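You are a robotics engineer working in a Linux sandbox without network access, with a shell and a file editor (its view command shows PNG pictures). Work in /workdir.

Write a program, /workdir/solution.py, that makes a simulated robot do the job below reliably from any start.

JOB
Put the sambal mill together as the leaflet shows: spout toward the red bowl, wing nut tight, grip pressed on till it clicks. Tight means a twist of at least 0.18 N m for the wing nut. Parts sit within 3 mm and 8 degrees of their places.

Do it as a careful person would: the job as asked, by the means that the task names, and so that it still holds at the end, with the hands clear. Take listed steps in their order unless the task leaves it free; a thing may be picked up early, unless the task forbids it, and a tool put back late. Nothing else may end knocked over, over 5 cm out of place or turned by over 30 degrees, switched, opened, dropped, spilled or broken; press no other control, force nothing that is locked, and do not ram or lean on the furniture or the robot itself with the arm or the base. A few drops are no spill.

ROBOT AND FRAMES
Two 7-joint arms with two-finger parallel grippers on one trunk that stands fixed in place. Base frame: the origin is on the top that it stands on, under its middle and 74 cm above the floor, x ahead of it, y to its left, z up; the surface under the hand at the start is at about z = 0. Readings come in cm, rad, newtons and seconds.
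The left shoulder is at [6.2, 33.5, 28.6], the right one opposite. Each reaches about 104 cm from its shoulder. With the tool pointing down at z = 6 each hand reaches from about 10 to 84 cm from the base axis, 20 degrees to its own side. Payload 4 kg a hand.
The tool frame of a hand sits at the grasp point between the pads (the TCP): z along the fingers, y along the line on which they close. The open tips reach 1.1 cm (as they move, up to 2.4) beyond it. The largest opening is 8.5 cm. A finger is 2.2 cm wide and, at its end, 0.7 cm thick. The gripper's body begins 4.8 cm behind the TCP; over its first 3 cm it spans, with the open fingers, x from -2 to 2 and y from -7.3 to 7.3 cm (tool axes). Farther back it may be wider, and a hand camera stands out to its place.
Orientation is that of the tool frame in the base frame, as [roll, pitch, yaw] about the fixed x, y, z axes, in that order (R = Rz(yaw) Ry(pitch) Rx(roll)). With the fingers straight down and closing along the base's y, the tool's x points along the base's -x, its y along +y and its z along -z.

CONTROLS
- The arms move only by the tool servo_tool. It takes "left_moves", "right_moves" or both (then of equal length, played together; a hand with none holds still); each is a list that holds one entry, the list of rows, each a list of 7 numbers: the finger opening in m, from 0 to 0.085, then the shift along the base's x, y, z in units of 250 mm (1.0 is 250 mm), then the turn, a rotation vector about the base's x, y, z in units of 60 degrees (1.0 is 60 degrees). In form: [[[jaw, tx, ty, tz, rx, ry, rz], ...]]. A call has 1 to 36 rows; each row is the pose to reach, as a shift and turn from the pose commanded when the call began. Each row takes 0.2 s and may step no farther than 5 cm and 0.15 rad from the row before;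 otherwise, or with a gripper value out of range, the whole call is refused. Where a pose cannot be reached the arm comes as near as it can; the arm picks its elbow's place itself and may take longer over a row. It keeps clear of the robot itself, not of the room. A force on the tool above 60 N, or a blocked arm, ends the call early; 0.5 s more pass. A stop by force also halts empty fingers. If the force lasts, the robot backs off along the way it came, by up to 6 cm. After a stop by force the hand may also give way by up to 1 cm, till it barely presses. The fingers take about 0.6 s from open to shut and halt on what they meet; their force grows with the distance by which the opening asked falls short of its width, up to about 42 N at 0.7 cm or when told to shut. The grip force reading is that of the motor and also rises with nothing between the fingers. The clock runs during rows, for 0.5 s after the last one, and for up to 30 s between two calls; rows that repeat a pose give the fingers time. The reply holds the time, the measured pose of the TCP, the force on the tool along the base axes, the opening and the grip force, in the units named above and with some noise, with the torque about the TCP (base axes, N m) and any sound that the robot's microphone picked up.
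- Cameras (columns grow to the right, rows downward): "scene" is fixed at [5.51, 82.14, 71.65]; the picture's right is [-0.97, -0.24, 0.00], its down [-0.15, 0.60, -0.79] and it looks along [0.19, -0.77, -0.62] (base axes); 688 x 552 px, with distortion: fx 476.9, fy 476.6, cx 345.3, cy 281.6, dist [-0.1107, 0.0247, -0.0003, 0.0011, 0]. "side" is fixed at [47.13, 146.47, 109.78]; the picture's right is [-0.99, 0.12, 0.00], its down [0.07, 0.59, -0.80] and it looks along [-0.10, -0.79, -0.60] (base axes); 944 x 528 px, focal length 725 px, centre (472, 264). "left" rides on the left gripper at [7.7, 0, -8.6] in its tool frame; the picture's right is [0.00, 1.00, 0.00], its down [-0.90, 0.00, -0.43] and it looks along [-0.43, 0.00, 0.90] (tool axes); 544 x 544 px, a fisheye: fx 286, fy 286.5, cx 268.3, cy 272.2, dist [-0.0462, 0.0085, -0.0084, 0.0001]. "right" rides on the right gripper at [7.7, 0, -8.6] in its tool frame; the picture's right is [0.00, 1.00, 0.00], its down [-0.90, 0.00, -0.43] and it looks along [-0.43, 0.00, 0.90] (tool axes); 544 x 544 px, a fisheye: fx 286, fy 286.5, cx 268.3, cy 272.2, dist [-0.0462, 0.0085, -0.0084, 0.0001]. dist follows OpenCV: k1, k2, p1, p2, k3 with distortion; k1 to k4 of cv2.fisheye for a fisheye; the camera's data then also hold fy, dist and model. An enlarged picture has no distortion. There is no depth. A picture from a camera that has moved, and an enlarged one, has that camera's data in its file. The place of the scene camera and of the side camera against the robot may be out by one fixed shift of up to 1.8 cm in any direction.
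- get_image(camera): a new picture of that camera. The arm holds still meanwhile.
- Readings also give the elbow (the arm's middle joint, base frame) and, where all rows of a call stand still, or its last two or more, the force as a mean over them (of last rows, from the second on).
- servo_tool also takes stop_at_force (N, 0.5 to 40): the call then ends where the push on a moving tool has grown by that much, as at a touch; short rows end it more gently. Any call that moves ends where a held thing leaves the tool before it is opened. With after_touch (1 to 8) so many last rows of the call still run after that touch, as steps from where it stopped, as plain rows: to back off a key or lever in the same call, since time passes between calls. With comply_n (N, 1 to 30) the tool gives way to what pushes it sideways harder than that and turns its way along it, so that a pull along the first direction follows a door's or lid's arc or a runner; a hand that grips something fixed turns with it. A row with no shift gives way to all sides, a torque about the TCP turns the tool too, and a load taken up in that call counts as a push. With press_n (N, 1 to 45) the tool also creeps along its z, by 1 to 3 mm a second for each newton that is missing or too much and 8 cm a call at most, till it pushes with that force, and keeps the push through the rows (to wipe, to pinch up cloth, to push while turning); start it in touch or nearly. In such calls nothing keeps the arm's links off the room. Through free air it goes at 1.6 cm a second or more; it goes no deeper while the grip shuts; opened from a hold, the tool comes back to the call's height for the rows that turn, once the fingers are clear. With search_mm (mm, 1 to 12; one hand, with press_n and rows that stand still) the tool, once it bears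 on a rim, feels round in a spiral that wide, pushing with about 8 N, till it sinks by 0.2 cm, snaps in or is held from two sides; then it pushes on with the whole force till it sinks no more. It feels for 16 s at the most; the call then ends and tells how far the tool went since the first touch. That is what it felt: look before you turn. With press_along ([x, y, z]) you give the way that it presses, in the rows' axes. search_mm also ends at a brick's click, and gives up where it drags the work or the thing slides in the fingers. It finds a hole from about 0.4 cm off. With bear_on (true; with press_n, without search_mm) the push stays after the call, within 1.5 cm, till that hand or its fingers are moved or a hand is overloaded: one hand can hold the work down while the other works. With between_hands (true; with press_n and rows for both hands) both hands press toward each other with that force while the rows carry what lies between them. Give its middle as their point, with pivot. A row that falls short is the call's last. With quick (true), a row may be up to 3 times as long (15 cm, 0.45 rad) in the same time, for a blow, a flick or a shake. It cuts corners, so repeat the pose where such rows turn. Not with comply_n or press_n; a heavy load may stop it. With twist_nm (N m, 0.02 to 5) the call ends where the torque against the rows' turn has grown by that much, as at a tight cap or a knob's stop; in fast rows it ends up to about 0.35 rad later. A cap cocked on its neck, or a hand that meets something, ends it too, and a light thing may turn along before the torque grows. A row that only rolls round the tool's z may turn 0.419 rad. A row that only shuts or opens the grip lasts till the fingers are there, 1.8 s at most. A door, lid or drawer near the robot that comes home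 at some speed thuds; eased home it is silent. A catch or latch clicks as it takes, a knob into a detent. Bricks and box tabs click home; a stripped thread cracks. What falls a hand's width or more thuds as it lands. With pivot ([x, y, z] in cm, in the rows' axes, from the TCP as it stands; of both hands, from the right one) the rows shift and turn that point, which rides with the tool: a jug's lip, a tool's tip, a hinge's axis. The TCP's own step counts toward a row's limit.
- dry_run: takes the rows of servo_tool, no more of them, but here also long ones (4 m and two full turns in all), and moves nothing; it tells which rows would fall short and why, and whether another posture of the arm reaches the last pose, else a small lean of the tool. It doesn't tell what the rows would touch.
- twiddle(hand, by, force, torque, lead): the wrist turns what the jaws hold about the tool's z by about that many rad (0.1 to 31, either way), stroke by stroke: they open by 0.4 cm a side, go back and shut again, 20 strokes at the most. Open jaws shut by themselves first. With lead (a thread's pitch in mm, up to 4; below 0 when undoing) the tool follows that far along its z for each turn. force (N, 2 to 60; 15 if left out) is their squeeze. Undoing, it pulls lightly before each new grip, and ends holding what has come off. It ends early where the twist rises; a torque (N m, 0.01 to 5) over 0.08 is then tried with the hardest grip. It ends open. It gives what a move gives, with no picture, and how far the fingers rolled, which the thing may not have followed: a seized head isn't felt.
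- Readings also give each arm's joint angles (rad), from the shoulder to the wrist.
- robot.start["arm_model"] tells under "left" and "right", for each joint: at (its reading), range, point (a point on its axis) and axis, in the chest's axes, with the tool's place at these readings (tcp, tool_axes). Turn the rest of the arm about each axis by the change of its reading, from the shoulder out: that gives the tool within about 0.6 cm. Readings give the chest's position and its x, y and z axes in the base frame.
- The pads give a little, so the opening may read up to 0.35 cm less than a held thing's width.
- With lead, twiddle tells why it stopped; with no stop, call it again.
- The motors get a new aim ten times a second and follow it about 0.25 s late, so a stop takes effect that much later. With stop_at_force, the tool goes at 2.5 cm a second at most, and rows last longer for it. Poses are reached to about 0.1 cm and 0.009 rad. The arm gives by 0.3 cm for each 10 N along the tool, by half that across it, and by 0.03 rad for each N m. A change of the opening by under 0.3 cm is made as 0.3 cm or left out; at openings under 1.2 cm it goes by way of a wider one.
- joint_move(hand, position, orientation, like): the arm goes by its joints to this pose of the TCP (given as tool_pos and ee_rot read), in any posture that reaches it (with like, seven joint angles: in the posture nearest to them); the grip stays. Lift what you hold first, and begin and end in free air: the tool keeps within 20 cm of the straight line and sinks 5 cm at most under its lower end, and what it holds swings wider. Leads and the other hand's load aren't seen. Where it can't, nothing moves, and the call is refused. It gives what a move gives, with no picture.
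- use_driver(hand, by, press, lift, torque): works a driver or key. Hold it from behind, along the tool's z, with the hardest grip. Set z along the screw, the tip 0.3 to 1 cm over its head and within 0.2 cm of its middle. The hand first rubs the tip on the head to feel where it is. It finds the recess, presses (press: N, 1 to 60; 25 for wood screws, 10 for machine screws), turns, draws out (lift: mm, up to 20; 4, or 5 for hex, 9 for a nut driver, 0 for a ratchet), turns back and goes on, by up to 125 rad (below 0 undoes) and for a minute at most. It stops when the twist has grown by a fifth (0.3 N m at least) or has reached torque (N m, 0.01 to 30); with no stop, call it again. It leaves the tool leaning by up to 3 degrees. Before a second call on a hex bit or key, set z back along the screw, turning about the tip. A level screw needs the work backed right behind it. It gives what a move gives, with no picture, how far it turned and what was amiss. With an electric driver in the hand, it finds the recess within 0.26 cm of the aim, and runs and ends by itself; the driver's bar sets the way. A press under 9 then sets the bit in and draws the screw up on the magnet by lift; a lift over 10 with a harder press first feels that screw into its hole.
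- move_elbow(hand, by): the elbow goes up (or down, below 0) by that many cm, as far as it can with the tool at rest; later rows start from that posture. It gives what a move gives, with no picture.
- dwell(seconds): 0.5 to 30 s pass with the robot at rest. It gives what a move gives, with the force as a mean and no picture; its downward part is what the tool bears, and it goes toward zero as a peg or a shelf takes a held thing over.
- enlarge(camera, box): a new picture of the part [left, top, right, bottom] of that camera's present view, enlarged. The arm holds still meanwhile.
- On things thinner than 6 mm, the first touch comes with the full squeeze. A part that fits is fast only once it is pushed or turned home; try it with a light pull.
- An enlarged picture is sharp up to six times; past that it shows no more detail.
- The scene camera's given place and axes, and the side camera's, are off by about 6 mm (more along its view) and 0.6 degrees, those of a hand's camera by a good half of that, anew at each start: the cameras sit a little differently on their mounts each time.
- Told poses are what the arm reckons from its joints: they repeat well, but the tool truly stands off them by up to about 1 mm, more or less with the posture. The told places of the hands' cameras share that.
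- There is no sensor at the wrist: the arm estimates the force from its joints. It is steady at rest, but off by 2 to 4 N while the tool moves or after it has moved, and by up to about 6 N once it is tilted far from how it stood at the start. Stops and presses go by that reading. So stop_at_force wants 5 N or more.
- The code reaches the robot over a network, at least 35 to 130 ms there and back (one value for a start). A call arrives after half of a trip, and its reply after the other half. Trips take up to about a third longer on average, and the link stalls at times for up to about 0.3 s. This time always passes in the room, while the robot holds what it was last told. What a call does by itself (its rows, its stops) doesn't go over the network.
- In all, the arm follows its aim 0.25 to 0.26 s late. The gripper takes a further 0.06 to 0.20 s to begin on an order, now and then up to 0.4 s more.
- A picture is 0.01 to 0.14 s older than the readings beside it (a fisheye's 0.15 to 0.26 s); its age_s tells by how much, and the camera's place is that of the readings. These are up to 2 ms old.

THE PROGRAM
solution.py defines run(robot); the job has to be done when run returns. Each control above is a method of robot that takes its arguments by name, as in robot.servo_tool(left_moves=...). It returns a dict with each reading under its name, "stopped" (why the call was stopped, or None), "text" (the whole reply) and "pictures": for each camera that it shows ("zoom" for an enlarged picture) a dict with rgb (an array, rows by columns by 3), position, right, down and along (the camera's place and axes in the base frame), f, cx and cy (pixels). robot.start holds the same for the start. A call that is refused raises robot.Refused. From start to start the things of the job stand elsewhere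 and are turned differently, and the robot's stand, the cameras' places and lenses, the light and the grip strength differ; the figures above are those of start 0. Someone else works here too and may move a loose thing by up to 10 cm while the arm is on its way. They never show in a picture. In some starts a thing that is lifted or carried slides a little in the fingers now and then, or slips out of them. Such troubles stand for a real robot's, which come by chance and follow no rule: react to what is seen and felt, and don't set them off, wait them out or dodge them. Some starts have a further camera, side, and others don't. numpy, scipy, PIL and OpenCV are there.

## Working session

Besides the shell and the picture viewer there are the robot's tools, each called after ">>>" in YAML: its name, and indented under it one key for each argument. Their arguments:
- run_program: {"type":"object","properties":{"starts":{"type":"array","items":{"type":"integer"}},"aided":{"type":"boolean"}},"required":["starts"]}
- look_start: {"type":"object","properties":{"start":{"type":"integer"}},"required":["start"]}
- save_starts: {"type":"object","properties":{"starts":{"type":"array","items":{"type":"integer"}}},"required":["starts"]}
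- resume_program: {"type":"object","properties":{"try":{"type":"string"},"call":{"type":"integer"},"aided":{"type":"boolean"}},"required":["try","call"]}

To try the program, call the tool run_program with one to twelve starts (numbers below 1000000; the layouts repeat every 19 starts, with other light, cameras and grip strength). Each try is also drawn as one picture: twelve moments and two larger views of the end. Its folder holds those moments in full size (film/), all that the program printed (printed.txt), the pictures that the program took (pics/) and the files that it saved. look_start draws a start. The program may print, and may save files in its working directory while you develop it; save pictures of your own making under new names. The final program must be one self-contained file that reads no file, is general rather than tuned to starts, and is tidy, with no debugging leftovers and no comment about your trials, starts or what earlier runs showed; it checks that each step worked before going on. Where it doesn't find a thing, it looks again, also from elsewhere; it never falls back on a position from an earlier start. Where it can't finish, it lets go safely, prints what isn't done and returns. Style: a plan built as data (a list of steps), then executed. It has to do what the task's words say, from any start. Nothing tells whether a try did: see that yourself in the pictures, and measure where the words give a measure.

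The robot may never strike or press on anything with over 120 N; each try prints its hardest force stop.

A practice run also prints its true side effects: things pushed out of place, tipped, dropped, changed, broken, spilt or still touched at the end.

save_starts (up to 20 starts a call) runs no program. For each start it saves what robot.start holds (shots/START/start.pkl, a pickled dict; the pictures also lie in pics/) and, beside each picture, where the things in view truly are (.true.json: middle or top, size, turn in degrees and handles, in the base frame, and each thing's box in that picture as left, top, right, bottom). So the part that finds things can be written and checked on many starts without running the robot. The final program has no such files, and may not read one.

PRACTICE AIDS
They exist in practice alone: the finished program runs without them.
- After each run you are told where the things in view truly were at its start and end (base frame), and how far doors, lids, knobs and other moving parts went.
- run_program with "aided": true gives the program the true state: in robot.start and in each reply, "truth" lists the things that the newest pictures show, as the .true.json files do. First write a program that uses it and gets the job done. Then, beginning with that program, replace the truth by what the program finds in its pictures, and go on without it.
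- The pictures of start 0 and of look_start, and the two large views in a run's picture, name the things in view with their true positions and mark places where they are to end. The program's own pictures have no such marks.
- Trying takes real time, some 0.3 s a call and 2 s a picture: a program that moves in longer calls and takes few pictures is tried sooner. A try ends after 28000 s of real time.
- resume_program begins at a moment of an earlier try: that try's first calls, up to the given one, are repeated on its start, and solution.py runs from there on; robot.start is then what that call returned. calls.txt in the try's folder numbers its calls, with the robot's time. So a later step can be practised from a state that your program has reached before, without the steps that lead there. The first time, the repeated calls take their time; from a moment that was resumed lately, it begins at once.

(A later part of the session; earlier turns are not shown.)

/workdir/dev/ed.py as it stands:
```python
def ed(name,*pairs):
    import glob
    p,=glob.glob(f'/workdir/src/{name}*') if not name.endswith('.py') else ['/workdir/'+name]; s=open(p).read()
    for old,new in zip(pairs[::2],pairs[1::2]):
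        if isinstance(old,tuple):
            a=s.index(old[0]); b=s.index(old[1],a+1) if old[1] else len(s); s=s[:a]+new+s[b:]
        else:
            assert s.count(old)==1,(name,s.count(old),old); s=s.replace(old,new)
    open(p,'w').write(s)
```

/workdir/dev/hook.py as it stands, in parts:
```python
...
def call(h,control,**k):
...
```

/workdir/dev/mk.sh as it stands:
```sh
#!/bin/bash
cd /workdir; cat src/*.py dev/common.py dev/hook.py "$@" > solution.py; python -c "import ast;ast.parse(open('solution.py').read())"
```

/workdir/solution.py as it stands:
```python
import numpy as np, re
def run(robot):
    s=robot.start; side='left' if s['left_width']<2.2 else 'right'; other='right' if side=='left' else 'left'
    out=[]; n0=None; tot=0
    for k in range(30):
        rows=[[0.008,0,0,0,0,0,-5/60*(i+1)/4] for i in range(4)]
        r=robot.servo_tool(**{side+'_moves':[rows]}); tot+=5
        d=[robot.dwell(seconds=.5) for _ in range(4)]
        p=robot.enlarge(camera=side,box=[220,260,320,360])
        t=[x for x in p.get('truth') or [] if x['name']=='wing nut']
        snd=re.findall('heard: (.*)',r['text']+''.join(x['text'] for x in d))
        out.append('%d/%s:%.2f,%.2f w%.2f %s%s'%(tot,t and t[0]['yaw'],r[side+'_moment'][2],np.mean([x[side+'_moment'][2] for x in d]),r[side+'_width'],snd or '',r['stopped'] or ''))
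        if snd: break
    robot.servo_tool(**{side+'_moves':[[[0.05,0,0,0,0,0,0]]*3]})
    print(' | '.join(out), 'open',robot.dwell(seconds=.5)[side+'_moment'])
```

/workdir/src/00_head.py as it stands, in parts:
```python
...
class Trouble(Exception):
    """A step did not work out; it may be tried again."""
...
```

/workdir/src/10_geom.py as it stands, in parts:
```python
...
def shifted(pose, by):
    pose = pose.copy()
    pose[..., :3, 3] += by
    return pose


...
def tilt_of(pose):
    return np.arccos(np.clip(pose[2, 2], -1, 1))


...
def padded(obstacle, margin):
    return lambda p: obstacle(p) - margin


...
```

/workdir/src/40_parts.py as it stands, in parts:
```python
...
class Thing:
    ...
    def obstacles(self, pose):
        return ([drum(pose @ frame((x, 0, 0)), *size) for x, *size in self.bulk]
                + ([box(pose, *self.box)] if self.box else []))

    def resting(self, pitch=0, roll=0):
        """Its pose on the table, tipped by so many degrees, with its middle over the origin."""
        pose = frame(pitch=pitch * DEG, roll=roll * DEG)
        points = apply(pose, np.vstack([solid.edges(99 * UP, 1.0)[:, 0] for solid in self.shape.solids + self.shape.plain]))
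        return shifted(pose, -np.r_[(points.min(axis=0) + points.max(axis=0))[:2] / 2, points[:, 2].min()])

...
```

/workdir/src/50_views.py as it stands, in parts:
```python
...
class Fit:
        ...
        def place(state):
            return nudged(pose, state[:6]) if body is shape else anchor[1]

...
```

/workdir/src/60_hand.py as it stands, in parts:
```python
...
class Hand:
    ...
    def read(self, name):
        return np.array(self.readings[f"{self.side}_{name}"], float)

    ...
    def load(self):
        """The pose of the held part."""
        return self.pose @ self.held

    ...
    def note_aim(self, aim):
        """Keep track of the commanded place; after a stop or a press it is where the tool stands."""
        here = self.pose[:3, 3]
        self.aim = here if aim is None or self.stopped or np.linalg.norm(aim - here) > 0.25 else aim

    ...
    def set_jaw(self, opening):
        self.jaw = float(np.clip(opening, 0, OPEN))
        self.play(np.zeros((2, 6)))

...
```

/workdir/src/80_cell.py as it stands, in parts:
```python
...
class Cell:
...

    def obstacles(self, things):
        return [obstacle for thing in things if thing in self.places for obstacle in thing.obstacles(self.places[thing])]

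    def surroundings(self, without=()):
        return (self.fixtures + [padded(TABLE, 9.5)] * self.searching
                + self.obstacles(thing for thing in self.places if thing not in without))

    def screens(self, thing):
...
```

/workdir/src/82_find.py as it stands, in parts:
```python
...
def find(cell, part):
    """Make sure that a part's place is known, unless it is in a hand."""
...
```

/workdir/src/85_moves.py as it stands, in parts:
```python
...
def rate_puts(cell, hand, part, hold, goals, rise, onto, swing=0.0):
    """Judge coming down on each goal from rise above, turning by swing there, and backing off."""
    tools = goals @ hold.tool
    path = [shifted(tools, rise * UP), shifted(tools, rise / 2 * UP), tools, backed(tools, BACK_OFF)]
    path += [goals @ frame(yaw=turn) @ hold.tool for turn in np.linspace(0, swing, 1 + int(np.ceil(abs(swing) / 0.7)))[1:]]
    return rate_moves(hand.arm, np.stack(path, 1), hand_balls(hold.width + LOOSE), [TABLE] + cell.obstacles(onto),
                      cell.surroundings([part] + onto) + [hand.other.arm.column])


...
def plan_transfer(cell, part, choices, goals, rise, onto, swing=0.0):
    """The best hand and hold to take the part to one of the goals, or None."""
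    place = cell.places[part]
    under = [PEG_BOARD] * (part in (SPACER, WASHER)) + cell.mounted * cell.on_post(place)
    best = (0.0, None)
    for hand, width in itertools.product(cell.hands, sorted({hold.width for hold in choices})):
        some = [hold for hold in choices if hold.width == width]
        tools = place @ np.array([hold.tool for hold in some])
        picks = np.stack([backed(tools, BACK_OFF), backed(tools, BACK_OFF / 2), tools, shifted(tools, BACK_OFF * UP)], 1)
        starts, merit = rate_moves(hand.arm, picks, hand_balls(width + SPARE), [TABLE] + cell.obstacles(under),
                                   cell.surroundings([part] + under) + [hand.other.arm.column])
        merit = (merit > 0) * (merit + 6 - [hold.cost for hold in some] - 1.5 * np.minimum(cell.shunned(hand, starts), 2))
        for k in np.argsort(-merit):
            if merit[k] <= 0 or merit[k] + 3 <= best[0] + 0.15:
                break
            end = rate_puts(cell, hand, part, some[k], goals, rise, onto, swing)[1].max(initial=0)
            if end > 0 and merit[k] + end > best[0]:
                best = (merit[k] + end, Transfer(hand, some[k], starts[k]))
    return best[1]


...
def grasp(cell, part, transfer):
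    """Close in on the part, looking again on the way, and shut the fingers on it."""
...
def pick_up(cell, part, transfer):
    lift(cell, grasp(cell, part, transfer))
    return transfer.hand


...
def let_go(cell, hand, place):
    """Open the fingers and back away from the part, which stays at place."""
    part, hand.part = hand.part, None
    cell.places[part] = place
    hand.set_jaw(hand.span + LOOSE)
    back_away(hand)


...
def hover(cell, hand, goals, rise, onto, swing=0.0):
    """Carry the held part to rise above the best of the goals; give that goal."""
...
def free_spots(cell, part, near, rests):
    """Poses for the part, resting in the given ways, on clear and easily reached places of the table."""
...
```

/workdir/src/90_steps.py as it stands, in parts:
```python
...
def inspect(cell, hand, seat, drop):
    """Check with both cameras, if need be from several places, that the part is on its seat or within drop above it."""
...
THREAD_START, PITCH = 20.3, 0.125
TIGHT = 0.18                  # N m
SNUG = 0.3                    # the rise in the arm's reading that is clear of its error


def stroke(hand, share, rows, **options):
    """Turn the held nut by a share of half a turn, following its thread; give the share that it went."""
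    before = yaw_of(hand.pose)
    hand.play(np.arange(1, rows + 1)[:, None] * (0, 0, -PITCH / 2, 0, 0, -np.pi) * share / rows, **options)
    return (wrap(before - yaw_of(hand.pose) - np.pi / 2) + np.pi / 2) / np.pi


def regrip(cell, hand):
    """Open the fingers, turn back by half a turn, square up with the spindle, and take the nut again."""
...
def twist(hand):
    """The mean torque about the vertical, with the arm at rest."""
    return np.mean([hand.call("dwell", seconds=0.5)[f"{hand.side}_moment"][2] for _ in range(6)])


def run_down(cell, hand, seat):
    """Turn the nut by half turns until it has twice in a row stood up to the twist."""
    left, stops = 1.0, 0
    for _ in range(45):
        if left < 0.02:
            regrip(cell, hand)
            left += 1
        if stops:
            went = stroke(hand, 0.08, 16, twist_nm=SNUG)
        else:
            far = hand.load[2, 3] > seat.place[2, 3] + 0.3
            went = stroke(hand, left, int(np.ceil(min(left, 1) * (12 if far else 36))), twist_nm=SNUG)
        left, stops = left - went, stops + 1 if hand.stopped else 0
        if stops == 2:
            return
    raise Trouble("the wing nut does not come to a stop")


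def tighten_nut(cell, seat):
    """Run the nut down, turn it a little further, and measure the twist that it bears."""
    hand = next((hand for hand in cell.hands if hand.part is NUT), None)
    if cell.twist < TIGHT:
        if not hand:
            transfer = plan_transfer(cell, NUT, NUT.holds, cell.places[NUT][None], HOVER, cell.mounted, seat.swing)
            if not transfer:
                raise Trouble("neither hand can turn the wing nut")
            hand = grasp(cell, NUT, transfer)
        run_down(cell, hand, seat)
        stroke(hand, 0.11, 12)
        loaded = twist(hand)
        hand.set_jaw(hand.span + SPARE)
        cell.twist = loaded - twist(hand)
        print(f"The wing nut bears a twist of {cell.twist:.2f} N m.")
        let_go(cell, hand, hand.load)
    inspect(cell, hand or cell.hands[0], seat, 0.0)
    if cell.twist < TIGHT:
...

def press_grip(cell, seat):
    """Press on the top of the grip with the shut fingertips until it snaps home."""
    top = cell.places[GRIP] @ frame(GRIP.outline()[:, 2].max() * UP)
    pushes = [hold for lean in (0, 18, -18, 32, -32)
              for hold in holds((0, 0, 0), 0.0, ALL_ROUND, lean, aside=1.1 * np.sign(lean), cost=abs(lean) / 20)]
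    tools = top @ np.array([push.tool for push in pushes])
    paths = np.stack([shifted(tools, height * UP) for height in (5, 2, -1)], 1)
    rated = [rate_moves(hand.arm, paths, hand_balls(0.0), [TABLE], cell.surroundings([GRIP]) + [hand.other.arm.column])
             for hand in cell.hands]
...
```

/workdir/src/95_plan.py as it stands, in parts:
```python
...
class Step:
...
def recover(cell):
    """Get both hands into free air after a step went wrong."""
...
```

```bash
cd /workdir; cat src/20_arm.py src/75_survey.py
```

```text
# ---------------------------------------------------------------- arm and gripper shape

OPEN = 8.5


def fingertip(opening):
    """How far the fingertips reach beyond the TCP."""
    return np.sqrt(5.75 ** 2 - (opening / 2 - 0.57) ** 2) - 3.3


def finger_balls(opening):
    """Balls (x, y, z, radius) in the tool frame that fill both fingers and their links."""
    half, tip = opening / 2, fingertip(opening)
    shut = 0.8 * (1 - opening / OPEN)
    knuckle = (3.06 + 3.15 * np.cos(shut) + 0.61 * np.sin(shut),
               -8.35 + 3.15 * np.sin(shut) - 0.61 * np.cos(shut))
    side = [balls(grid((-0.75, 0, 0.75), [half + 0.35], tip - np.linspace(0.35, 3.4, 6)), 0.37),
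            balls(grid((-0.3, 0.3), [half + 0.85], tip - np.array([0.9, 1.9, 2.9])), 0.5)]
    for x in (-1, 1):
        side += [balls(along((1.25 * x, 1.32, -7.75), (0.9 * x, half + 0.75, tip - 4.4), 6), 0.7),
                 balls(along((0.7 * x, half + 2.5, tip - 4.9), (0.7 * x, *knuckle), 5), 0.75)]
    side = np.vstack(side)
    return np.vstack([side, side * (1, -1, 1, 1)])


BODY_BALLS = np.vstack([
    balls(grid([0], (-1.2, 1.2), [-6.2]), 1.5), balls(grid([0], (-2.6, 0, 2.6), [-8.3]), 1.7),
    balls([(2.8 * np.cos(a), 2.8 * np.sin(a), -10.3) for a in np.arange(8) * np.pi / 4], 1.1),
    balls(along((0, 0, -12.7), (0, 0, -23), 5), 3.95), balls([(0, 0, -26.5)], 4.6),
    balls(grid([-4.85], (-1.1, 0, 1.1), (-8.4, -10, -11.6)), 0.7),
    balls([(8.3, 0, -9.8)], 2.15), balls([(5.3, 0, -11.4)], 0.9),
    balls(grid([6.3], (-3, 0, 3), [-14.8]), 2.1)])


def hand_balls(opening, margin=0.5):
    return np.vstack([finger_balls(opening), BODY_BALLS + (0, 0, 0, margin)])


def _about(axis, angle):
    """Rotation matrices about y (1) or z (2)."""
    i, j = ((2, 0), (0, 1))[axis - 1]
    m = np.zeros(angle.shape + (3, 3))
    m[..., axis, axis] = 1
    m[..., i, i] = m[..., j, j] = np.cos(angle)
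    m[..., j, i] = np.sin(angle)
    m[..., i, j] = -np.sin(angle)
    return m


def _zyz(m):
    return np.stack([np.arctan2(m[..., 1, 2], m[..., 0, 2]), np.arccos(np.clip(m[..., 2, 2], -1, 1)),
                     np.arctan2(m[..., 2, 1], -m[..., 2, 0])], -1)


class Arm:
    """The arm as ball joint, hinge and ball joint; sizes come from the robot's own model."""

    def __init__(self, start, side):
        model = start["arm_model"][side]
        chest = frame(start["chest position"])
        chest[:3, :3] = np.array(start["chest axes"]).T
        points, axes = apply(chest, model["point"]), np.array(model["axis"]) @ chest[:3, :3].T
        links = unit(np.array([UP, points[3] - points[1], points[5] - points[3], points[6] - points[5]]))
        self.signs = np.ones(7)
        self.signs[::2] = np.sign(np.sum(links * axes[::2], axis=1))
        self.shoulder = np.r_[points[0, :2], points[1, 2]]
        self.upper, self.fore = np.linalg.norm(points[[3, 5]] - points[[1, 3]], axis=1)
        self.hand = np.linalg.norm(apply(chest, model["tcp"]) - points[5])
        self.limits = np.array(model["range"])
        self.column = drum(frame(self.shoulder), 5.0, -self.shoulder[2], 6)

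    def joints(self, tool, swivel=0.0):
        """Joint angles for tool poses, the elbow swivelled away from its highest place."""
        reach = tool[..., :3, 3] - self.hand * tool[..., :3, 2] - self.shoulder
        line = unit(reach)
        span = np.clip(np.linalg.norm(reach, axis=-1, keepdims=True),
                       self.upper - self.fore + 0.1, self.upper + self.fore - 1e-3)
        out = (self.upper ** 2 + span ** 2 - self.fore ** 2) / (2 * span)
        high = unit(UP - line[..., 2:] * line)
        aside = np.cos(swivel) * high + np.sin(swivel) * np.cross(line, high)
        elbow = out * line + np.sqrt(self.upper ** 2 - out ** 2) * aside
        upper, fore = unit(elbow), unit(span * line - elbow)
        hinge = unit(np.cross(upper, fore))
        first = _zyz(np.stack([np.cross(hinge, upper), hinge, upper], -1))
        first = np.where(np.abs(first[..., 2:]) > np.pi / 2, wrap(first * (1, -1, 1) + (np.pi, 0, np.pi)), first)
        last = _zyz(np.stack([np.cross(hinge, fore), hinge, fore], -2) @ tool[..., :3, :3] * (-1, -1, 1))
        bend = np.arccos(np.clip(np.sum(upper * fore, -1, keepdims=True), -1, 1))
        return np.concatenate([first, bend, last], -1) * self.signs

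    def posture(self, joints):
        """Elbow, wrist and tool pose for joint angles."""
        angles = joints * self.signs
        turn, at, places = np.eye(3), self.shoulder, []
        for k, length in enumerate((self.upper, self.fore, self.hand)):
            turn = turn @ _about(2, angles[..., 2 * k]) @ _about(1, angles[..., 2 * k + 1])
            at = at + length * turn[..., 2]
            places.append(at)
        tool = np.zeros(joints.shape[:-1] + (4, 4))
        tool[..., :3, :3] = turn @ _about(2, angles[..., 6] + np.pi)
        tool[..., :3, 3], tool[..., 3, 3] = at, 1
        return places[0], places[1], tool

    def slack(self, joints):
        """The least distance of a joint from its stops."""
        room = np.minimum(joints - self.limits[:, 0], self.limits[:, 1] - joints)
        room[..., 3::2] = np.minimum(room[..., 3::2], np.abs(joints[..., 3::2]) - 0.3)
        return room.min(axis=-1)

    def balls(self, joints, opening):
        """Balls in the base frame that cover the arm and its hand."""
        elbow, wrist, tool = self.posture(joints)
        return np.vstack([balls(along(self.shoulder * (1, 1, 0), self.shoulder, 7), 5.0),
                          balls(along(self.shoulder, elbow, 9), 6.0), balls(along(elbow, wrist, 8), 5.5),
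                          carry(tool, hand_balls(opening, 0.1))])

    def obstacles(self, joints):
        elbow, wrist, tool = self.posture(joints)
        return [self.column, rod(self.shoulder, elbow, 7), rod(elbow, wrist, 6.5),
                rod(wrist, tool[:3, 3], 5), rod(apply(tool, (2, 0, -14)), apply(tool, (2, 0, -6)), 9.5)]

    def clearance(self, joints, carried, obstacles):
        """The least gap between the arm, with the balls that ride on its tool, and the obstacles."""
        elbow, wrist, tool = self.posture(joints)
        riding = apply(tool, carried[:, :3])
        share = np.linspace(0, 1, 6)[:, None]
        links = np.concatenate([self.shoulder + (0.4 + 0.6 * share) * (elbow - self.shoulder)[..., None, :],
                                elbow[..., None, :] + share * (wrist - elbow)[..., None, :]], -2)
        centres = np.concatenate([riding, links], -2)
        radii = np.r_[carried[:, 3], np.full(6, 8.0), np.linspace(8.5, 6.5, 6)]
        gaps = [(obstacle(centres) - radii).min(axis=-1) for obstacle in obstacles]
        own = np.minimum(self.column(riding), rod_distance(riding, self.shoulder, elbow[..., None, :]) - 5.5)
        return np.min(gaps + [(own - carried[:, 3]).min(axis=-1) - 1.0], axis=0)


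# ---------------------------------------------------------------- finding things on the table

CELL = 0.5
FLOOR_PLAN = np.stack(np.meshgrid(np.arange(-45, 85, CELL), np.arange(-80, 90, CELL), 0.0, indexing="ij"), -1)[:, :, 0]
NEAR_ROBOT = np.linalg.norm(FLOOR_PLAN - (15, 0, 0), axis=-1) < 42


def lay_out(view, height, table):
    """Lay the view over the floor plan at some height: give the pixels, where it shows them, and their colours."""
    if height not in view.plans:
        points = FLOOR_PLAN + height * UP
        pixels = view.project(points).astype(np.float32)
        shown = view.frames(pixels) & (np.linalg.norm(points - view.eye, axis=-1) < 2.2 * (view.eye[2] - height))
        shown[shown] = in_sight(view.eye, points[shown], view.blockers)
        logs = np.log(cv2.GaussianBlur(view.rgb, (0, 0), 1.2) + 6)
        detail = cv2.GaussianBlur(np.abs(logs[..., 1] - cv2.GaussianBlur(logs[..., 1], (0, 0), 2)), (0, 0), 2)
        colours = sample(np.dstack([logs[..., ::2] - logs[..., 1:2], detail]), pixels)
        if np.any(shown & table):
            colours -= np.median(colours[shown & table], axis=0)
        view.plans[height] = pixels, shown, colours
    return view.plans[height]


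def silhouettes(view, places):
    """A mask of the picture that covers the things at these places."""
    mask = np.zeros(view.rgb.shape[:2], np.uint8)
    for thing, pose in places.items():
        for solid in thing.shape.solids + thing.shape.plain:
            points = apply(pose, solid.edges(apply(inverse(pose), view.eye), 1.5)[:, 0])
            cv2.fillConvexPoly(mask, cv2.convexHull(view.project(points).astype(np.int32)), 255)
    return cv2.dilate(mask, np.ones((7, 7), np.uint8))


def colour_votes(views, thing, table, places):
    """For each point of the floor plan: how many views show the thing's colour, and how many show anything unknown."""
    votes = np.zeros((2,) + table.shape, int)
    for view in views:
        pixels, shown, colours = lay_out(view, thing.level, table)
        shown = shown & (sample(silhouettes(view, places), pixels) == 0)
        alike = [(low < colours[..., k]) & (colours[..., k] < high) for k, (low, high) in enumerate(thing.colour)]
        votes += [shown & np.all(alike, axis=0), shown]
    return votes


def patches(views, thing, table, places):
    """The points of each patch on the table that has the thing's colour, those of the likeliest size first."""
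    hits, seen = colour_votes(views, thing, table, places)
    labels, count = ndimage.label(ndimage.binary_dilation(table & (hits > 0.55 * seen)))
    expected = np.prod(np.ptp(thing.outline(), axis=0)[:2] + CELL) / CELL ** 2
    found = []
    for patch in (labels == k + 1 for k in range(count)):
        if patch.sum() > 0.25 * expected:
            points = FLOOR_PLAN[patch]
            odd = np.abs(np.log([len(points) / expected, np.ptp(points, axis=0).max() / CELL / np.sqrt(expected)])).sum()
            found.append((odd - np.log(hits[patch].max()), points))
    return [patch for _, patch in sorted(found, key=lambda one: one[0])]


def match(thing, rests, reach, views, screens, plane=np.eye(3)):
    """Fit the thing near one of the poses in which it may rest, turned any way about the vertical."""
    found = []
    for rest in rests:
        points = apply(rest, thing.outline())
        middle = (points.min(axis=0) + points.max(axis=0)) / 2
        tipped = abs(rest[2, 2]) < 0.99
        period = 2 * np.pi if tipped else thing.period
        turns = np.linspace(0, period, 1 + int(period * np.ptp(points, axis=0)[:2].max() / 1.3), endpoint=False)
        for turn in turns:
            pose = frame(middle, turn) @ shifted(rest, -middle)
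            found.append((*search(thing.shape, pose, views, reach, steps=int(np.clip(reach / 0.3, 4, 14)),
                                  screens=screens, plane=plane), period))
    free = np.abs(plane[:2]).max(axis=0)
    fits = [refine(thing.shape, pose, views, np.r_[free, 0, 0, 0.2 * bool(period)], 0.5, screens)
            for pose, _, period in sorted(found, key=lambda one: one[1])[-4:]]
    return max(fits, key=lambda fit: fit.support)


def densest(share, size):
    """The middle of the square of that size that is filled best, and how well it is."""
    filled = cv2.GaussianBlur(cv2.blur(share.astype(np.float32), (int(size / CELL) | 1,) * 2), (0, 0), 2)
    return FLOOR_PLAN[np.unravel_index(filled.argmax(), filled.shape)], filled.max()


def find_mill(views):
    """The pose of the mill, turned toward the bowl beside it, or None."""
    (green, seen), (red, _) = (colour_votes(views, thing, NEAR_ROBOT, {}) for thing in (MILL, BOWL))
    mill, green = densest(green / np.maximum(seen, 1), 12)
    bowl, red = densest(red / np.maximum(seen, 1) * (np.linalg.norm(FLOOR_PLAN - mill, axis=-1) < 24), 8)
    if min(green, red) < 0.4:
        return None
    guess = frame(mill, np.arctan2(*(bowl - mill)[1::-1]) - np.pi / 2)
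    guess = search(MILL.shape, guess, views, 3.0, np.arange(-30, 31, 5) * DEG)[0]
    return refine(MILL.shape, guess, views, slack=0.8).pose


def find_leaflet(views, mill):
    """The leaflet stands somewhere behind the mill and faces it."""
    found = [search(LEAFLET.shape, mill @ frame((20, y, 0)), views, 8, np.arange(-24, 25, 3) * DEG, 10)
             for y in (-16, 0, 16)]
    return refine(LEAFLET.shape, max(found, key=lambda one: one[1])[0], views, slack=1.2).pose


def table_round(mill, margin=0.0):
    """Which points of the floor plan are on the table that the mill is bolted to, and so far from its edge."""
    return box(mill, (-37, -62, -99), (45, 62, 99))(FLOOR_PLAN) < -margin


def room_round(mill, leaflet):
    """The walls behind and beside the table, and the sheet of the leaflet."""
    return [wall(apply(mill, (45, 0, 0)), -mill[:3, 0]), wall(apply(mill, (0, -79, 0)), mill[:3, 1]),
            box(leaflet @ frame(pitch=29.5 * DEG), (-0.3, -21.5, -2), (4, 21.5, 31)),
            box(leaflet, (10, -21.5, 0), (20, 21.5, 18))]
```

```bash
cd /workdir; python - <<'EOF'
exec(open('/workdir/dev/ed.py').read())
ed('90',
'''TIGHT = 0.18                  # N m
SNUG = 0.3                    # the rise in the arm's reading that is clear of its error
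''','''TIGHT = 0.18 + 0.07           # N m, with an allowance for the error of the arm's reading
SNUG = 0.3                    # the rise in that reading at which a stroke ends
''',
('def run_down','def press_grip'),
'''def run_down(cell, hand, seat):
    """Turn the nut by half turns; wherever it resists, turn it a little further and measure the twist that it bears."""
    left = 1.0
    for _ in range(45):
        if left < 0.1:
            regrip(cell, hand)
            left += 1
        far = hand.load[2, 3] > seat.place[2, 3] + 0.3
        left -= stroke(hand, left, int(np.ceil(min(left, 1) * (12 if far else 36))), twist_nm=SNUG)
        if hand.stopped:
            left -= stroke(hand, 0.08, 10)
            loaded = twist(hand)
            hand.set_jaw(hand.span + SPARE)
            cell.twist = loaded - twist(hand)
            if cell.twist > TIGHT:
                return print(f"The wing nut bears a twist of {cell.twist:.2f} N m.")
            hand.set_jaw(hand.span - 1.0)
    raise Trouble("the wing nut does not get tight")


def tighten_nut(cell, seat):
    """Run the nut down until it is tight, and check that it is on the washer."""
    hand = next((hand for hand in cell.hands if hand.part is NUT), None)
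    if cell.twist < TIGHT:
        if not hand:
            transfer = plan_transfer(cell, NUT, NUT.holds, cell.places[NUT][None], HOVER, cell.mounted, seat.swing)
            if not transfer:
                raise Trouble("neither hand can turn the wing nut")
            hand = grasp(cell, NUT, transfer)
        run_down(cell, hand, seat)
        let_go(cell, hand, hand.load)
    inspect(cell, hand or cell.hands[0], seat, 0.0)


''')
ed('80','''    def obstacles(self, things):
        return [obstacle for thing in things if thing in self.places for obstacle in thing.obstacles(self.places[thing])]
''','''    def obstacles(self, things, without=()):
        return [obstacle for thing in things if thing in self.places and thing not in without
                for obstacle in thing.obstacles(self.places[thing])]
''',
'''        return (self.fixtures + [padded(TABLE, 9.5)] * self.searching
                + self.obstacles(thing for thing in self.places if thing not in without))
''','''        return self.fixtures + [padded(TABLE, 9.5)] * self.searching + self.obstacles(self.places, without)
''')
ed('85','[TABLE] + cell.obstacles(onto),','[TABLE] + cell.obstacles(onto, [part]),',
'[TABLE] + cell.obstacles(under),','[TABLE] + cell.obstacles(under, [part]),')
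EOF
cat > dev/x_drop.py <<'EOF'
# dev: drop parts and see how they lie
def drop_test(c,_):
    rng=np.random.default_rng(int(c.places[MILL][0,3]*100))
    for part in [NUT,GRIP,WASHER,SPACER,CRANK,UPPER_BURR,LOWER_BURR,HOPPER,PAN]:
      for rep in range(2):
        try:
            recover(c); find(c,part); place=c.places[part]
            if tilt_of(place)>.2: break
            spots=free_spots(c,part,place[:3,3],[part.resting()])
            tr=plan_transfer(c,part,part.holds,shifted(spots,8*UP),9.,[]) or plan_transfer(c,part,part.spare_holds,shifted(spots,8*UP),9.,[])
            if not tr: print(part.name,'no plan'); break
            h=pick_up(c,part,tr); hover(c,h,shifted(spots,8*UP),9.,[])
            step=np.r_[rng.normal(0,1.0,2),.5,rng.normal(0,.04,3)]; jaw=h.jaw/100
            rows=[[jaw if k<2 else (h.span+.6)/100,*map(float,np.r_[step[:3]/25,step[3:]/(60*DEG)]*k)] for k in range(1,5)]
            at=h.load[:3,3]; h.call('servo_tool',**{h.side+'_moves':[rows]}); h.note_aim(None); h.call('dwell',seconds=3)
            recover(c); DEV['T'].pop(part.name)
            try: find(c,part)
            finally:
                c.robot.get_image(camera='scene'); t=DEV['T'].get(part.name); p=c.places.get(part)
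                print(part.name,t and ('moved %.0f'%np.linalg.norm(t['centre'][:2]-at[:2]),'tilt',t['tilt'],t['foot_top_z']),'| found',p is not None and round(tilt_of(p)/DEG))
        except Trouble as e: print(part.name,'T',e); break
PLAN[1:]=[Step('drop',drop_test)]
EOF
cat dev/e7.py; bash dev/mk.sh dev/x_drop.py dev/h_log.py; grep -n "^wrap_steps()" solution.py
```

```text
del PLAN[1:]
_survey=survey
def survey2(c,s):
    _survey(c,s); print('missing',[t.name for t in PARTS+TUBS+[BOWL,PEG_BOARD] if t not in c.places],'cpu',round(time.process_time()))
PLAN[0].action=survey2
2201:wrap_steps()
```

>>> run_program:
  starts: [0,1,2,3,5,6]
  aided: true

```text
start 0: the program ran to its end; ended at 1086 s after 469 calls; force stops 0; side effects: mill hopper was dropped, not set down; mill pan was dropped, not set down; mill crank was dropped, not set down; mill burr was dropped, not set down; mill runner was dropped, not set down; picture: runs/024_start0/film.png
truly, at the start (base frame, cm): spouted pan middle [28.0, 28.4, 1.2], turned -167.0 degrees; lower burr middle [42.3, 17.4, 1.5], turned 106.0 degrees; brass spacer middle [18.4, -2.9, 1.9], turned -57.0 degrees; upper burr middle [34.2, -18.8, 4.7], turned 162.0 degrees; hopper middle [21.0, -29.3, 2.9], turned -156.0 degrees; crank middle [41.8, -24.9, 1.5], turned 89.0 degrees; nylon washer middle [21.5, -7.6, 2.1], turned -57.0 degrees; wing nut middle [17.8, 45.2, 1.0], turned -128.0 degrees; crank grip middle [16.9, 13.8, 2.9], turned 19.0 degrees; sambal bowl middle [29.0, 14.5, 2.1], turned 180.0 degrees; leaflet middle [59.7, 3.7, 13.3], turned -97.0 degrees
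truly, at the end (base frame, cm): spouted pan middle [35.7, 33.9, 1.2], turned 175.0 degrees; lower burr middle [39.6, 10.8, 1.5], turned -137.0 degrees; brass spacer middle [16.1, 3.7, 0.3], turned -85.0 degrees; upper burr middle [35.2, -37.2, 2.0], turned 165.0 degrees; hopper middle [15.4, -15.2, 3.4], turned -32.0 degrees; crank middle [61.5, 31.2, 1.5], turned -65.0 degrees; nylon washer middle [11.1, -13.5, 0.5], turned -9.0 degrees; wing nut middle [23.5, 46.5, 1.0], turned -123.0 degrees; crank grip middle [15.5, 19.2, 1.4], turned 178.0 degrees; sealed chilli tub middle [45.0, -47.0, 4.0], turned -90.0 degrees; sealed shallot tub middle [45.0, 53.0, 4.0], turned -90.0 degrees
wing nut T the wing nut is no longer where it was
[96] heard: thud
crank grip ('moved 3', 'tilt', 86, [-0.8, 3.5]) | found 86
[122] heard: thud
nylon washer ('moved 3', 'tilt', 180, [0.0, 0.9]) | found 0
[152] heard: thud
nylon washer ('moved 3', 'tilt', 180, [0.0, 0.9]) | found 0
[178] heard: thud
brass spacer ('moved 4', 'tilt', 0, [0.0, 0.6]) | found 0
brass spacer T the brass spacer is no longer where it was
[213] heard: thud
crank ('moved 9', 'tilt', 0, [0.0, 3.0]) | found False
crank T the crank is nowhere to be seen
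[301] heard: thud
upper burr ('moved 17', 'tilt', 103, [-2.5, 6.4]) | found 104
[375] heard: thud
lower burr ('moved 10', 'tilt', 180, [0.0, 3.0]) | found 180
[402] heard: thud
hopper ('moved 20', 'tilt', 174, [-0.1, 6.8]) | found 180
[429] heard: thud
spouted pan ('moved 3', 'tilt', 0, [0.0, 2.4]) | found 0
[455] heard: thud
spouted pan ('moved 2', 'tilt', 0, [0.0, 2.4]) | found 0
The mill is assembled.

start 1: the program ran to its end; ended at 1026 s after 468 calls; force stops 0; side effects: mill grip on the floor; mill burr was dropped, not set down; mill crank was dropped, not set down; mill hopper was dropped, not set down; mill runner was dropped, not set down; picture: runs/024_start1/film.png
truly, at the start (base frame, cm): spouted pan middle [38.4, 44.5, 1.2], turned -75.0 degrees; lower burr middle [21.5, 46.3, 1.5], turned 98.0 degrees; brass spacer middle [20.4, -2.6, 1.9], turned -90.0 degrees; upper burr middle [17.3, -30.0, 4.7], turned 86.0 degrees; hopper middle [34.4, -19.6, 2.9], turned 39.0 degrees; crank middle [10.9, -4.7, 1.5], turned -63.0 degrees; nylon washer middle [20.5, -8.2, 2.1], turned -90.0 degrees; wing nut middle [9.8, 41.2, 1.0], turned -63.0 degrees; crank grip middle [21.1, 57.8, 2.9], turned 84.0 degrees; leaflet middle [61.6, 15.1, 13.3], turned -87.0 degrees
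truly, at the end (base frame, cm): spouted pan middle [38.3, 44.4, 1.2], turned -78.0 degrees; lower burr middle [22.7, 57.1, 1.5], turned 91.0 degrees; brass spacer middle [7.1, 11.3, 0.3], turned 173.0 degrees; upper burr middle [13.1, -40.3, 2.0], turned 44.0 degrees; hopper middle [25.6, -23.6, 2.9], turned -130.0 degrees; crank middle [3.4, -22.9, 1.3], turned -59.0 degrees; nylon washer middle [44.6, -6.7, 0.5], turned -61.0 degrees; wing nut middle [10.3, 25.5, 0.9], turned -151.0 degrees; crank grip middle [10.7, 45.6, -72.6], turned -11.0 degrees; sealed chilli tub middle [45.0, -37.0, 4.0], turned -90.0 degrees; sealed shallot tub middle [45.0, 63.0, 4.0], turned -90.0 degrees
[89] heard: thud
wing nut ('moved 10', 'tilt', 90, [-0.7, 2.4]) | found 90
[156] heard: thud
[157] heard: thud
crank grip ('moved 19', 'tilt', 86, [-74.8, -70.5]) | found False
crank grip T the crank grip is nowhere to be seen
[247] heard: thud
nylon washer ('moved 17', 'tilt', 180, [0.0, 0.9]) | found 0
nylon washer ('moved 2', 'tilt', 180, [0.0, 0.9]) | found 0
[304] heard: thud
brass spacer ('moved 4', 'tilt', 0, [0.0, 0.6]) | found 0
brass spacer T the brass spacer is no longer where it was
[338] heard: thud
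crank ('moved 7', 'tilt', 90, [-0.3, 2.9]) | found 90
[365] heard: thud
upper burr ('moved 20', 'tilt', 103, [-3.0, 6.9]) | found 104
[390] heard: thud
lower burr ('moved 9', 'tilt', 0, [0.0, 3.0]) | found 0
[414] heard: thud
lower burr ('moved 3', 'tilt', 0, [0.0, 3.0]) | found 180
[442] heard: thud
hopper ('moved 12', 'tilt', 180, [0.0, 5.8]) | found 180
spouted pan T the left arm was stopped: stopped (left hand): the held thing left the tool; the commanded pose is now the measured one
The mill is assembled.

start 2: the program ran to its end; ended at 1170 s after 503 calls; force stops 0; side effects: mill runner on the floor; mill burr was dropped, not set down; mill crank was dropped, not set down; mill pan was dropped, not set down; mill hopper was dropped, not set down; mill runner was dropped, not set down; picture: runs/024_start2/film.png
truly, at the start (base frame, cm): spouted pan middle [43.2, 16.2, 1.2], turned -91.0 degrees; lower burr middle [34.8, 39.8, 1.5], turned -105.0 degrees; brass spacer middle [25.7, -13.8, 1.9], turned -104.0 degrees; upper burr middle [11.3, -24.7, 4.7], turned 89.0 degrees; hopper middle [43.0, -21.7, 2.9], turned 170.0 degrees; crank middle [11.2, 8.6, 1.5], turned -99.0 degrees; nylon washer middle [24.4, -19.2, 2.1], turned -104.0 degrees; wing nut middle [23.3, 25.7, 1.0], turned -118.0 degrees; crank grip middle [19.6, 40.4, 2.9], turned 141.0 degrees; peg board middle [25.1, -16.5, 1.0], turned -104.0 degrees; sambal bowl middle [29.0, 14.5, 2.1], turned 180.0 degrees
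truly, at the end (base frame, cm): spouted pan middle [58.8, 37.9, 1.2], turned -178.0 degrees; lower burr middle [40.2, 36.5, 1.5], turned -140.0 degrees; brass spacer middle [8.4, -13.5, 0.3], turned -106.0 degrees; upper burr middle [-62.0, -23.1, -72.0], turned -57.0 degrees; hopper middle [13.2, -24.6, 2.9], turned 8.0 degrees; crank middle [8.0, 17.5, 1.5], turned 20.0 degrees; nylon washer middle [10.1, -5.0, 0.5], turned -176.0 degrees; wing nut middle [4.0, 20.9, 0.9], turned -155.0 degrees; crank grip middle [20.3, 48.1, 2.9], turned 143.0 degrees; sealed chilli tub middle [45.0, -47.0, 4.0], turned -90.0 degrees; sealed shallot tub middle [45.0, 53.0, 4.0], turned -90.0 degrees
[82] heard: thud
wing nut ('moved 15', 'tilt', 90, [-0.7, 2.4]) | found 90
crank grip T the crank grip is no longer where it was
[154] heard: thud
nylon washer ('moved 2', 'tilt', 0, [0.0, 0.9]) | found 0
[180] heard: thud
nylon washer ('moved 6', 'tilt', 0, [0.0, 0.9]) | found 0
[205] heard: thud
brass spacer ('moved 7', 'tilt', 0, [0.0, 0.6]) | found 0
brass spacer T the brass spacer is no longer where it was
[237] heard: thud
crank ('moved 1', 'tilt', 0, [0.0, 3.0]) | found 0
[267] heard: thud
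crank ('moved 2', 'tilt', 0, [0.0, 3.0]) | found 0
[293] heard: thud
[294] heard: thud
upper burr ('moved 69', 'tilt', 103, [-77.0, -67.1]) | found False
upper burr T the upper burr is nowhere to be seen
[409] heard: thud
lower burr ('moved 1', 'tilt', 180, [0.0, 3.0]) | found 180
hopper ('moved 26', 'tilt', 180, [0.0, 5.8]) | found 180
[466] heard: thud
spouted pan ('moved 2', 'tilt', 0, [0.0, 2.4]) | found 0
[493] heard: thud
spouted pan ('moved 3', 'tilt', 0, [0.0, 2.4]) | found 0
The mill is assembled.

start 3: the program ran to its end; ended at 693 s after 325 calls; force stops 0; side effects: mill runner was dropped, not set down; mill hopper was dropped, not set down; mill pan was dropped, not set down; mill burr was dropped, not set down; mill crank was dropped, not set down; picture: runs/024_start3/film.png
truly, at the start (base frame, cm): spouted pan middle [26.7, 25.4, 1.2], turned 157.0 degrees; lower burr middle [29.0, 9.5, 1.5], turned -7.0 degrees; brass spacer middle [3.2, -10.7, 1.9], turned -79.0 degrees; upper burr middle [-5.5, -25.7, 4.7], turned 102.0 degrees; hopper middle [24.9, -22.4, 2.9], turned 25.0 degrees; crank middle [37.3, -37.4, 1.5], turned 50.0 degrees; nylon washer middle [4.2, -16.2, 2.1], turned -79.0 degrees; wing nut middle [9.8, 9.2, 1.0], turned -68.0 degrees; crank grip middle [5.0, 22.9, 2.9], turned 14.0 degrees; leaflet middle [50.7, -7.4, 13.3], turned -87.0 degrees; sambal bowl middle [19.0, 9.5, 2.1], turned 180.0 degrees
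truly, at the end (base frame, cm): spouted pan middle [9.6, 8.1, 3.2], turned -120.0 degrees; lower burr middle [34.6, 14.0, 1.5], turned 9.0 degrees; brass spacer middle [13.2, -15.4, 0.3], turned 35.0 degrees; upper burr middle [28.5, -30.7, 2.0], turned 75.0 degrees; hopper middle [37.7, -23.0, 2.9], turned -20.0 degrees; crank middle [49.2, 33.7, 1.3], turned -146.0 degrees; nylon washer middle [-6.0, -20.3, 0.5], turned -115.0 degrees; crank grip middle [-11.0, 7.8, 1.4], turned -33.0 degrees; sealed shallot tub middle [35.0, 48.0, 4.0], turned -90.0 degrees; sealed chilli tub middle [35.0, -52.0, 4.0], turned -90.0 degrees
[84] heard: thud
wing nut T the right arm was stopped: stopped (right hand): the held thing left the tool; the commanded pose is now the measured one
[101] heard: thud
crank grip ('moved 16', 'tilt', 86, [-0.8, 3.5]) | found 86
[128] heard: thud
nylon washer T the left arm was stopped: stopped (left hand): the held thing left the tool; the commanded pose is now the measured one
[146] heard: thud
brass spacer ('moved 2', 'tilt', 180, [0.0, 0.6]) | found 0
brass spacer T the brass spacer is not properly in the fingers
[190] heard: thud
crank ('moved 4', 'tilt', 90, [-0.3, 2.9]) | found 90
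[221] heard: thud
upper burr ('moved 20', 'tilt', 103, [-2.5, 6.4]) | found 104
[254] heard: thud
lower burr ('moved 4', 'tilt', 180, [0.0, 3.0]) | found 180
[281] heard: thud
hopper ('moved 10', 'tilt', 180, [0.0, 5.8]) | found 68
[311] heard: thud
spouted pan ('moved 16', 'tilt', 19, [-0.7, 7.2]) | found 180
The mill is assembled.

start 5: the program ran to its end; ended at 948 s after 423 calls; force stops 0; side effects: mill runner was dropped, not set down; mill burr was dropped, not set down; mill crank was dropped, not set down; mill pan was dropped, not set down; mill hopper was dropped, not set down; picture: runs/024_start5/film.png
truly, at the start (base frame, cm): spouted pan middle [25.5, 24.0, 1.2], turned -78.0 degrees; lower burr middle [9.4, 4.7, 1.5], turned -87.0 degrees; brass spacer middle [12.2, -17.1, 1.9], turned -101.0 degrees; upper burr middle [-0.5, -13.9, 4.7], turned -154.0 degrees; hopper middle [30.4, -29.6, 2.9], turned 23.0 degrees; crank middle [30.8, -16.1, 1.5], turned 167.0 degrees; nylon washer middle [11.1, -22.6, 2.1], turned -101.0 degrees; wing nut middle [11.3, 12.5, 1.0], turned -27.0 degrees; crank grip middle [12.7, 25.8, 2.9], turned 4.0 degrees; sambal bowl middle [24.0, 9.5, 2.1], turned 180.0 degrees; leaflet middle [55.1, -14.0, 13.3], turned -94.0 degrees
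truly, at the end (base frame, cm): spouted pan middle [22.1, -22.2, 1.7], turned 160.0 degrees; lower burr middle [9.2, -2.4, 2.7], turned 50.0 degrees; brass spacer middle [19.5, -21.8, 0.3], turned 136.0 degrees; upper burr middle [-3.4, -30.1, 2.0], turned -50.0 degrees; hopper middle [19.0, -8.4, 3.5], turned 46.0 degrees; crank middle [46.7, 18.6, 1.3], turned -47.0 degrees; nylon washer middle [7.5, -6.1, 0.5], turned 153.0 degrees; wing nut middle [1.4, 14.5, 1.0], turned 152.0 degrees; crank grip middle [7.5, 17.4, 1.4], turned 101.0 degrees; sealed shallot tub middle [40.0, 48.0, 4.0], turned -90.0 degrees; sealed chilli tub middle [40.0, -52.0, 4.0], turned -90.0 degrees
[80] heard: thud
wing nut ('moved 1', 'tilt', 0, [0.0, 2.1]) | found 0
[121] heard: thud
wing nut ('moved 2', 'tilt', 0, [0.0, 2.1]) | found 90
[150] heard: thud
crank grip ('moved 5', 'tilt', 86, [-0.8, 3.5]) | found 86
[176] heard: thud
nylon washer ('moved 4', 'tilt', 0, [0.0, 0.9]) | found 0
nylon washer T the nylon washer is no longer where it was
[210] heard: thud
brass spacer ('moved 2', 'tilt', 180, [0.0, 0.6]) | found 0
brass spacer T the brass spacer is no longer where it was
[241] heard: thud
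crank ('moved 9', 'tilt', 0, [0.0, 3.0]) | found 0
[268] heard: thud
crank ('moved 5', 'tilt', 90, [-0.3, 2.9]) | found 90
[296] heard: thud
upper burr ('moved 14', 'tilt', 103, [-2.5, 6.4]) | found 104
[336] heard: thud
lower burr ('moved 11', 'tilt', 89, [-0.8, 6.2]) | found 90
[363] heard: thud
hopper ('moved 12', 'tilt', 173, [-0.2, 7.1]) | found 0
hopper T the hopper is no longer where it was
[406] heard: thud
spouted pan ('moved 5', 'tilt', 4, [-0.2, 3.5]) | found 0
spouted pan T the spouted pan is no longer where it was
The mill is assembled.

start 6: the program ran to its end; ended at 1449 s after 543 calls; force stops 0; side effects: mill crank was dropped, not set down; mill runner was dropped, not set down; mill hopper was dropped, not set down; mill burr was dropped, not set down; mill pan was dropped, not set down; picture: runs/024_start6/film.png
truly, at the start (base frame, cm): spouted pan middle [35.0, 40.6, 1.2], turned 150.0 degrees; lower burr middle [5.6, 20.5, 1.5], turned -98.0 degrees; brass spacer middle [16.5, -6.2, 1.9], turned -58.0 degrees; upper burr middle [40.3, 2.4, 4.7], turned -147.0 degrees; hopper middle [42.4, -19.4, 2.9], turned -69.0 degrees; crank middle [21.4, 5.3, 1.5], turned -88.0 degrees; nylon washer middle [19.5, -11.0, 2.1], turned -58.0 degrees; wing nut middle [15.9, 44.4, 1.0], turned -154.0 degrees; crank grip middle [16.0, 12.4, 2.9], turned 17.0 degrees; sambal bowl middle [29.0, 19.5, 2.1], turned 180.0 degrees; peg board middle [18.0, -8.6, 1.0], turned -58.0 degrees; leaflet middle [60.9, 10.3, 13.3], turned -89.0 degrees
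truly, at the end (base frame, cm): spouted pan middle [39.1, 32.5, 1.2], turned 178.0 degrees; lower burr middle [12.5, 13.9, 2.8], turned -60.0 degrees; brass spacer middle [29.4, -9.7, 0.3], turned -32.0 degrees; upper burr middle [25.4, -3.5, 3.3], turned -107.0 degrees; hopper middle [43.6, -28.6, 2.9], turned 12.0 degrees; crank middle [23.9, -6.2, 1.3], turned 90.0 degrees; nylon washer middle [8.1, -19.4, 0.5], turned 144.0 degrees; wing nut middle [34.0, 49.9, 0.9], turned 175.0 degrees; crank grip middle [17.9, 5.7, 2.9], turned 15.0 degrees; sealed chilli tub middle [45.0, -42.1, 4.0], turned -90.0 degrees; sealed shallot tub middle [45.0, 58.0, 4.0], turned -90.0 degrees
[81] heard: thud
wing nut ('moved 9', 'tilt', 90, [-0.7, 2.4]) | found 90
crank grip T the crank grip is no longer where it was
[203] heard: thud
nylon washer ('moved 3', 'tilt', 0, [0.0, 0.9]) | found 0
[230] heard: thud
nylon washer ('moved 4', 'tilt', 0, [0.0, 0.9]) | found 0
[256] heard: thud
brass spacer ('moved 2', 'tilt', 0, [0.0, 0.6]) | found 0
brass spacer T the brass spacer is no longer where it was
[290] heard: thud
crank ('moved 7', 'tilt', 90, [-0.3, 2.9]) | found 90
[317] heard: thud
upper burr ('moved 11', 'tilt', 83, [-0.7, 7.3]) | found False
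upper burr T the upper burr is nowhere to be seen
[450] heard: thud
lower burr ('moved 6', 'tilt', 89, [-1.1, 6.7]) | found 90
[474] heard: thud
hopper ('moved 10', 'tilt', 180, [0.0, 5.8]) | found 68
[506] heard: thud
spouted pan ('moved 6', 'tilt', 0, [0.0, 2.4]) | found 0
[533] heard: thud
spouted pan ('moved 4', 'tilt', 0, [0.0, 2.4]) | found 0
The mill is assembled.
```

```bash
cd /workdir; grep -H -B4 "joint.*held thing left" runs/024*/log.txt | grep -v "fit " | sed 's/runs.//; s/.log.txt//' | cut -c1-150; echo; grep -H "fit sight brass" runs/024*/log.txt | sed 's/runs.//; s/.log.txt//' | awk '{printf "%s %s; ", $1, $NF} END{print ""}'; ls runs/024_start[0126]/ov*sight*; grep -h -B12 "not properly" runs/024_start3/log.txt | cut -c1-150 | tail -5
```

```text
024_start1-[462 1014s] l servo  [44.08 44.16  3.04]  F [-0.2  0.7  0.5] Mz -0.04 w 0.28 
024_start1-[463 1015s] l servo  [44.15 44.15  5.03] z=1.95 F [-1.4  1.  -2.8] Mz -0.08 w 0.28 
024_start1-[464 1016s] l servo  [44.19 44.17 12.02] z=8.99 F [-0.6  0.3 -3.5] Mz -0.01 w 0.28 
024_start1:[465 1018s] l joint  [44.02 42.99 13.01] z=9.93 F [-2.8 -0.1  0.3] Mz 0.0 w 0.0 stopped (left hand): the held thing left the tool; the comm
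--
024_start3-[81 192s] r servo  [9.81 9.35 2.74]  F [-0.2  1.6  0.8] Mz -0.04 w 1.85 
024_start3-[82 193s] r servo  [9.78 9.29 4.75] z=2.01 F [ 0.8  0.5 -1.2] Mz -0.16 w 1.85 
024_start3-[83 195s] r servo  [ 9.72  9.31 11.77] z=9.03 F [0.2 0.1 0.3] Mz -0.02 w 1.85 
024_start3:[84 199s] r joint  [ 8.46 10.95 15.52] z=12.78 F [-0.7 -0.3 -0.3] Mz 0.02 w 0.73 stopped (right hand): the held thing left the tool; the co
--
024_start3-[125 270s] l servo  [  4.25 -16.21   4.14]  F [ 0.5 -0.4  1. ] Mz 0.02 w 2.87 
024_start3-[126 271s] l servo  [  4.24 -16.16   6.2 ] z=3.66 F [-0.2 -1.1  0.6] Mz -0.16 w 2.87 
024_start3-[127 273s] l servo  [  4.19 -16.11  13.14] z=10.60 F [ 1.1 -1.  -0.4] Mz -0.19 w 2.87 
024_start3:[128 274s] l joint  [  4.43 -16.11  13.45] z=10.91 F [-0.2 -1.1  0.4] Mz -0.12 w 1.91 stopped (left hand): the held thing left the tool; th

024_start0: 0.95; 024_start0: 0.98; 024_start0: 0.99; 024_start0: 0.98; 024_start0: 0.14; 024_start1: 0.97; 024_start1: 0.99; 024_start1: 0.99; 024_start1: 0.99; 024_start1: 0.19; 024_start2: 0.98; 024_start2: 0.98; 024_start2: 0.98; 024_start2: 0.96; 024_start2: 0.09; 024_start3: 0.96; 024_start3: 0.98; 024_start3: 0.97; 024_start3: 0.96; 024_start3: 0.98; 024_start3: 1.00; 024_start3: 1.00; 024_start3: 1.00; 024_start5: 0.89; 024_start5: 0.95; 024_start5: 0.98; 024_start5: 0.97; 024_start5: 0.10; 024_start6: 0.96; 024_start6: 0.98; 024_start6: 0.97; 024_start6: 0.96; 024_start6: 0.09; 
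runs/024_start0/ov078_sight_nut.jpg
runs/024_start0/ov194_sight_spacer.jpg
runs/024_start1/ov320_sight_spacer.jpg
runs/024_start2/ov135_sight_grip.jpg
runs/024_start2/ov219_sight_spacer.jpg
runs/024_start6/ov185_sight_grip.jpg
runs/024_start6/ov272_sight_spacer.jpg
```

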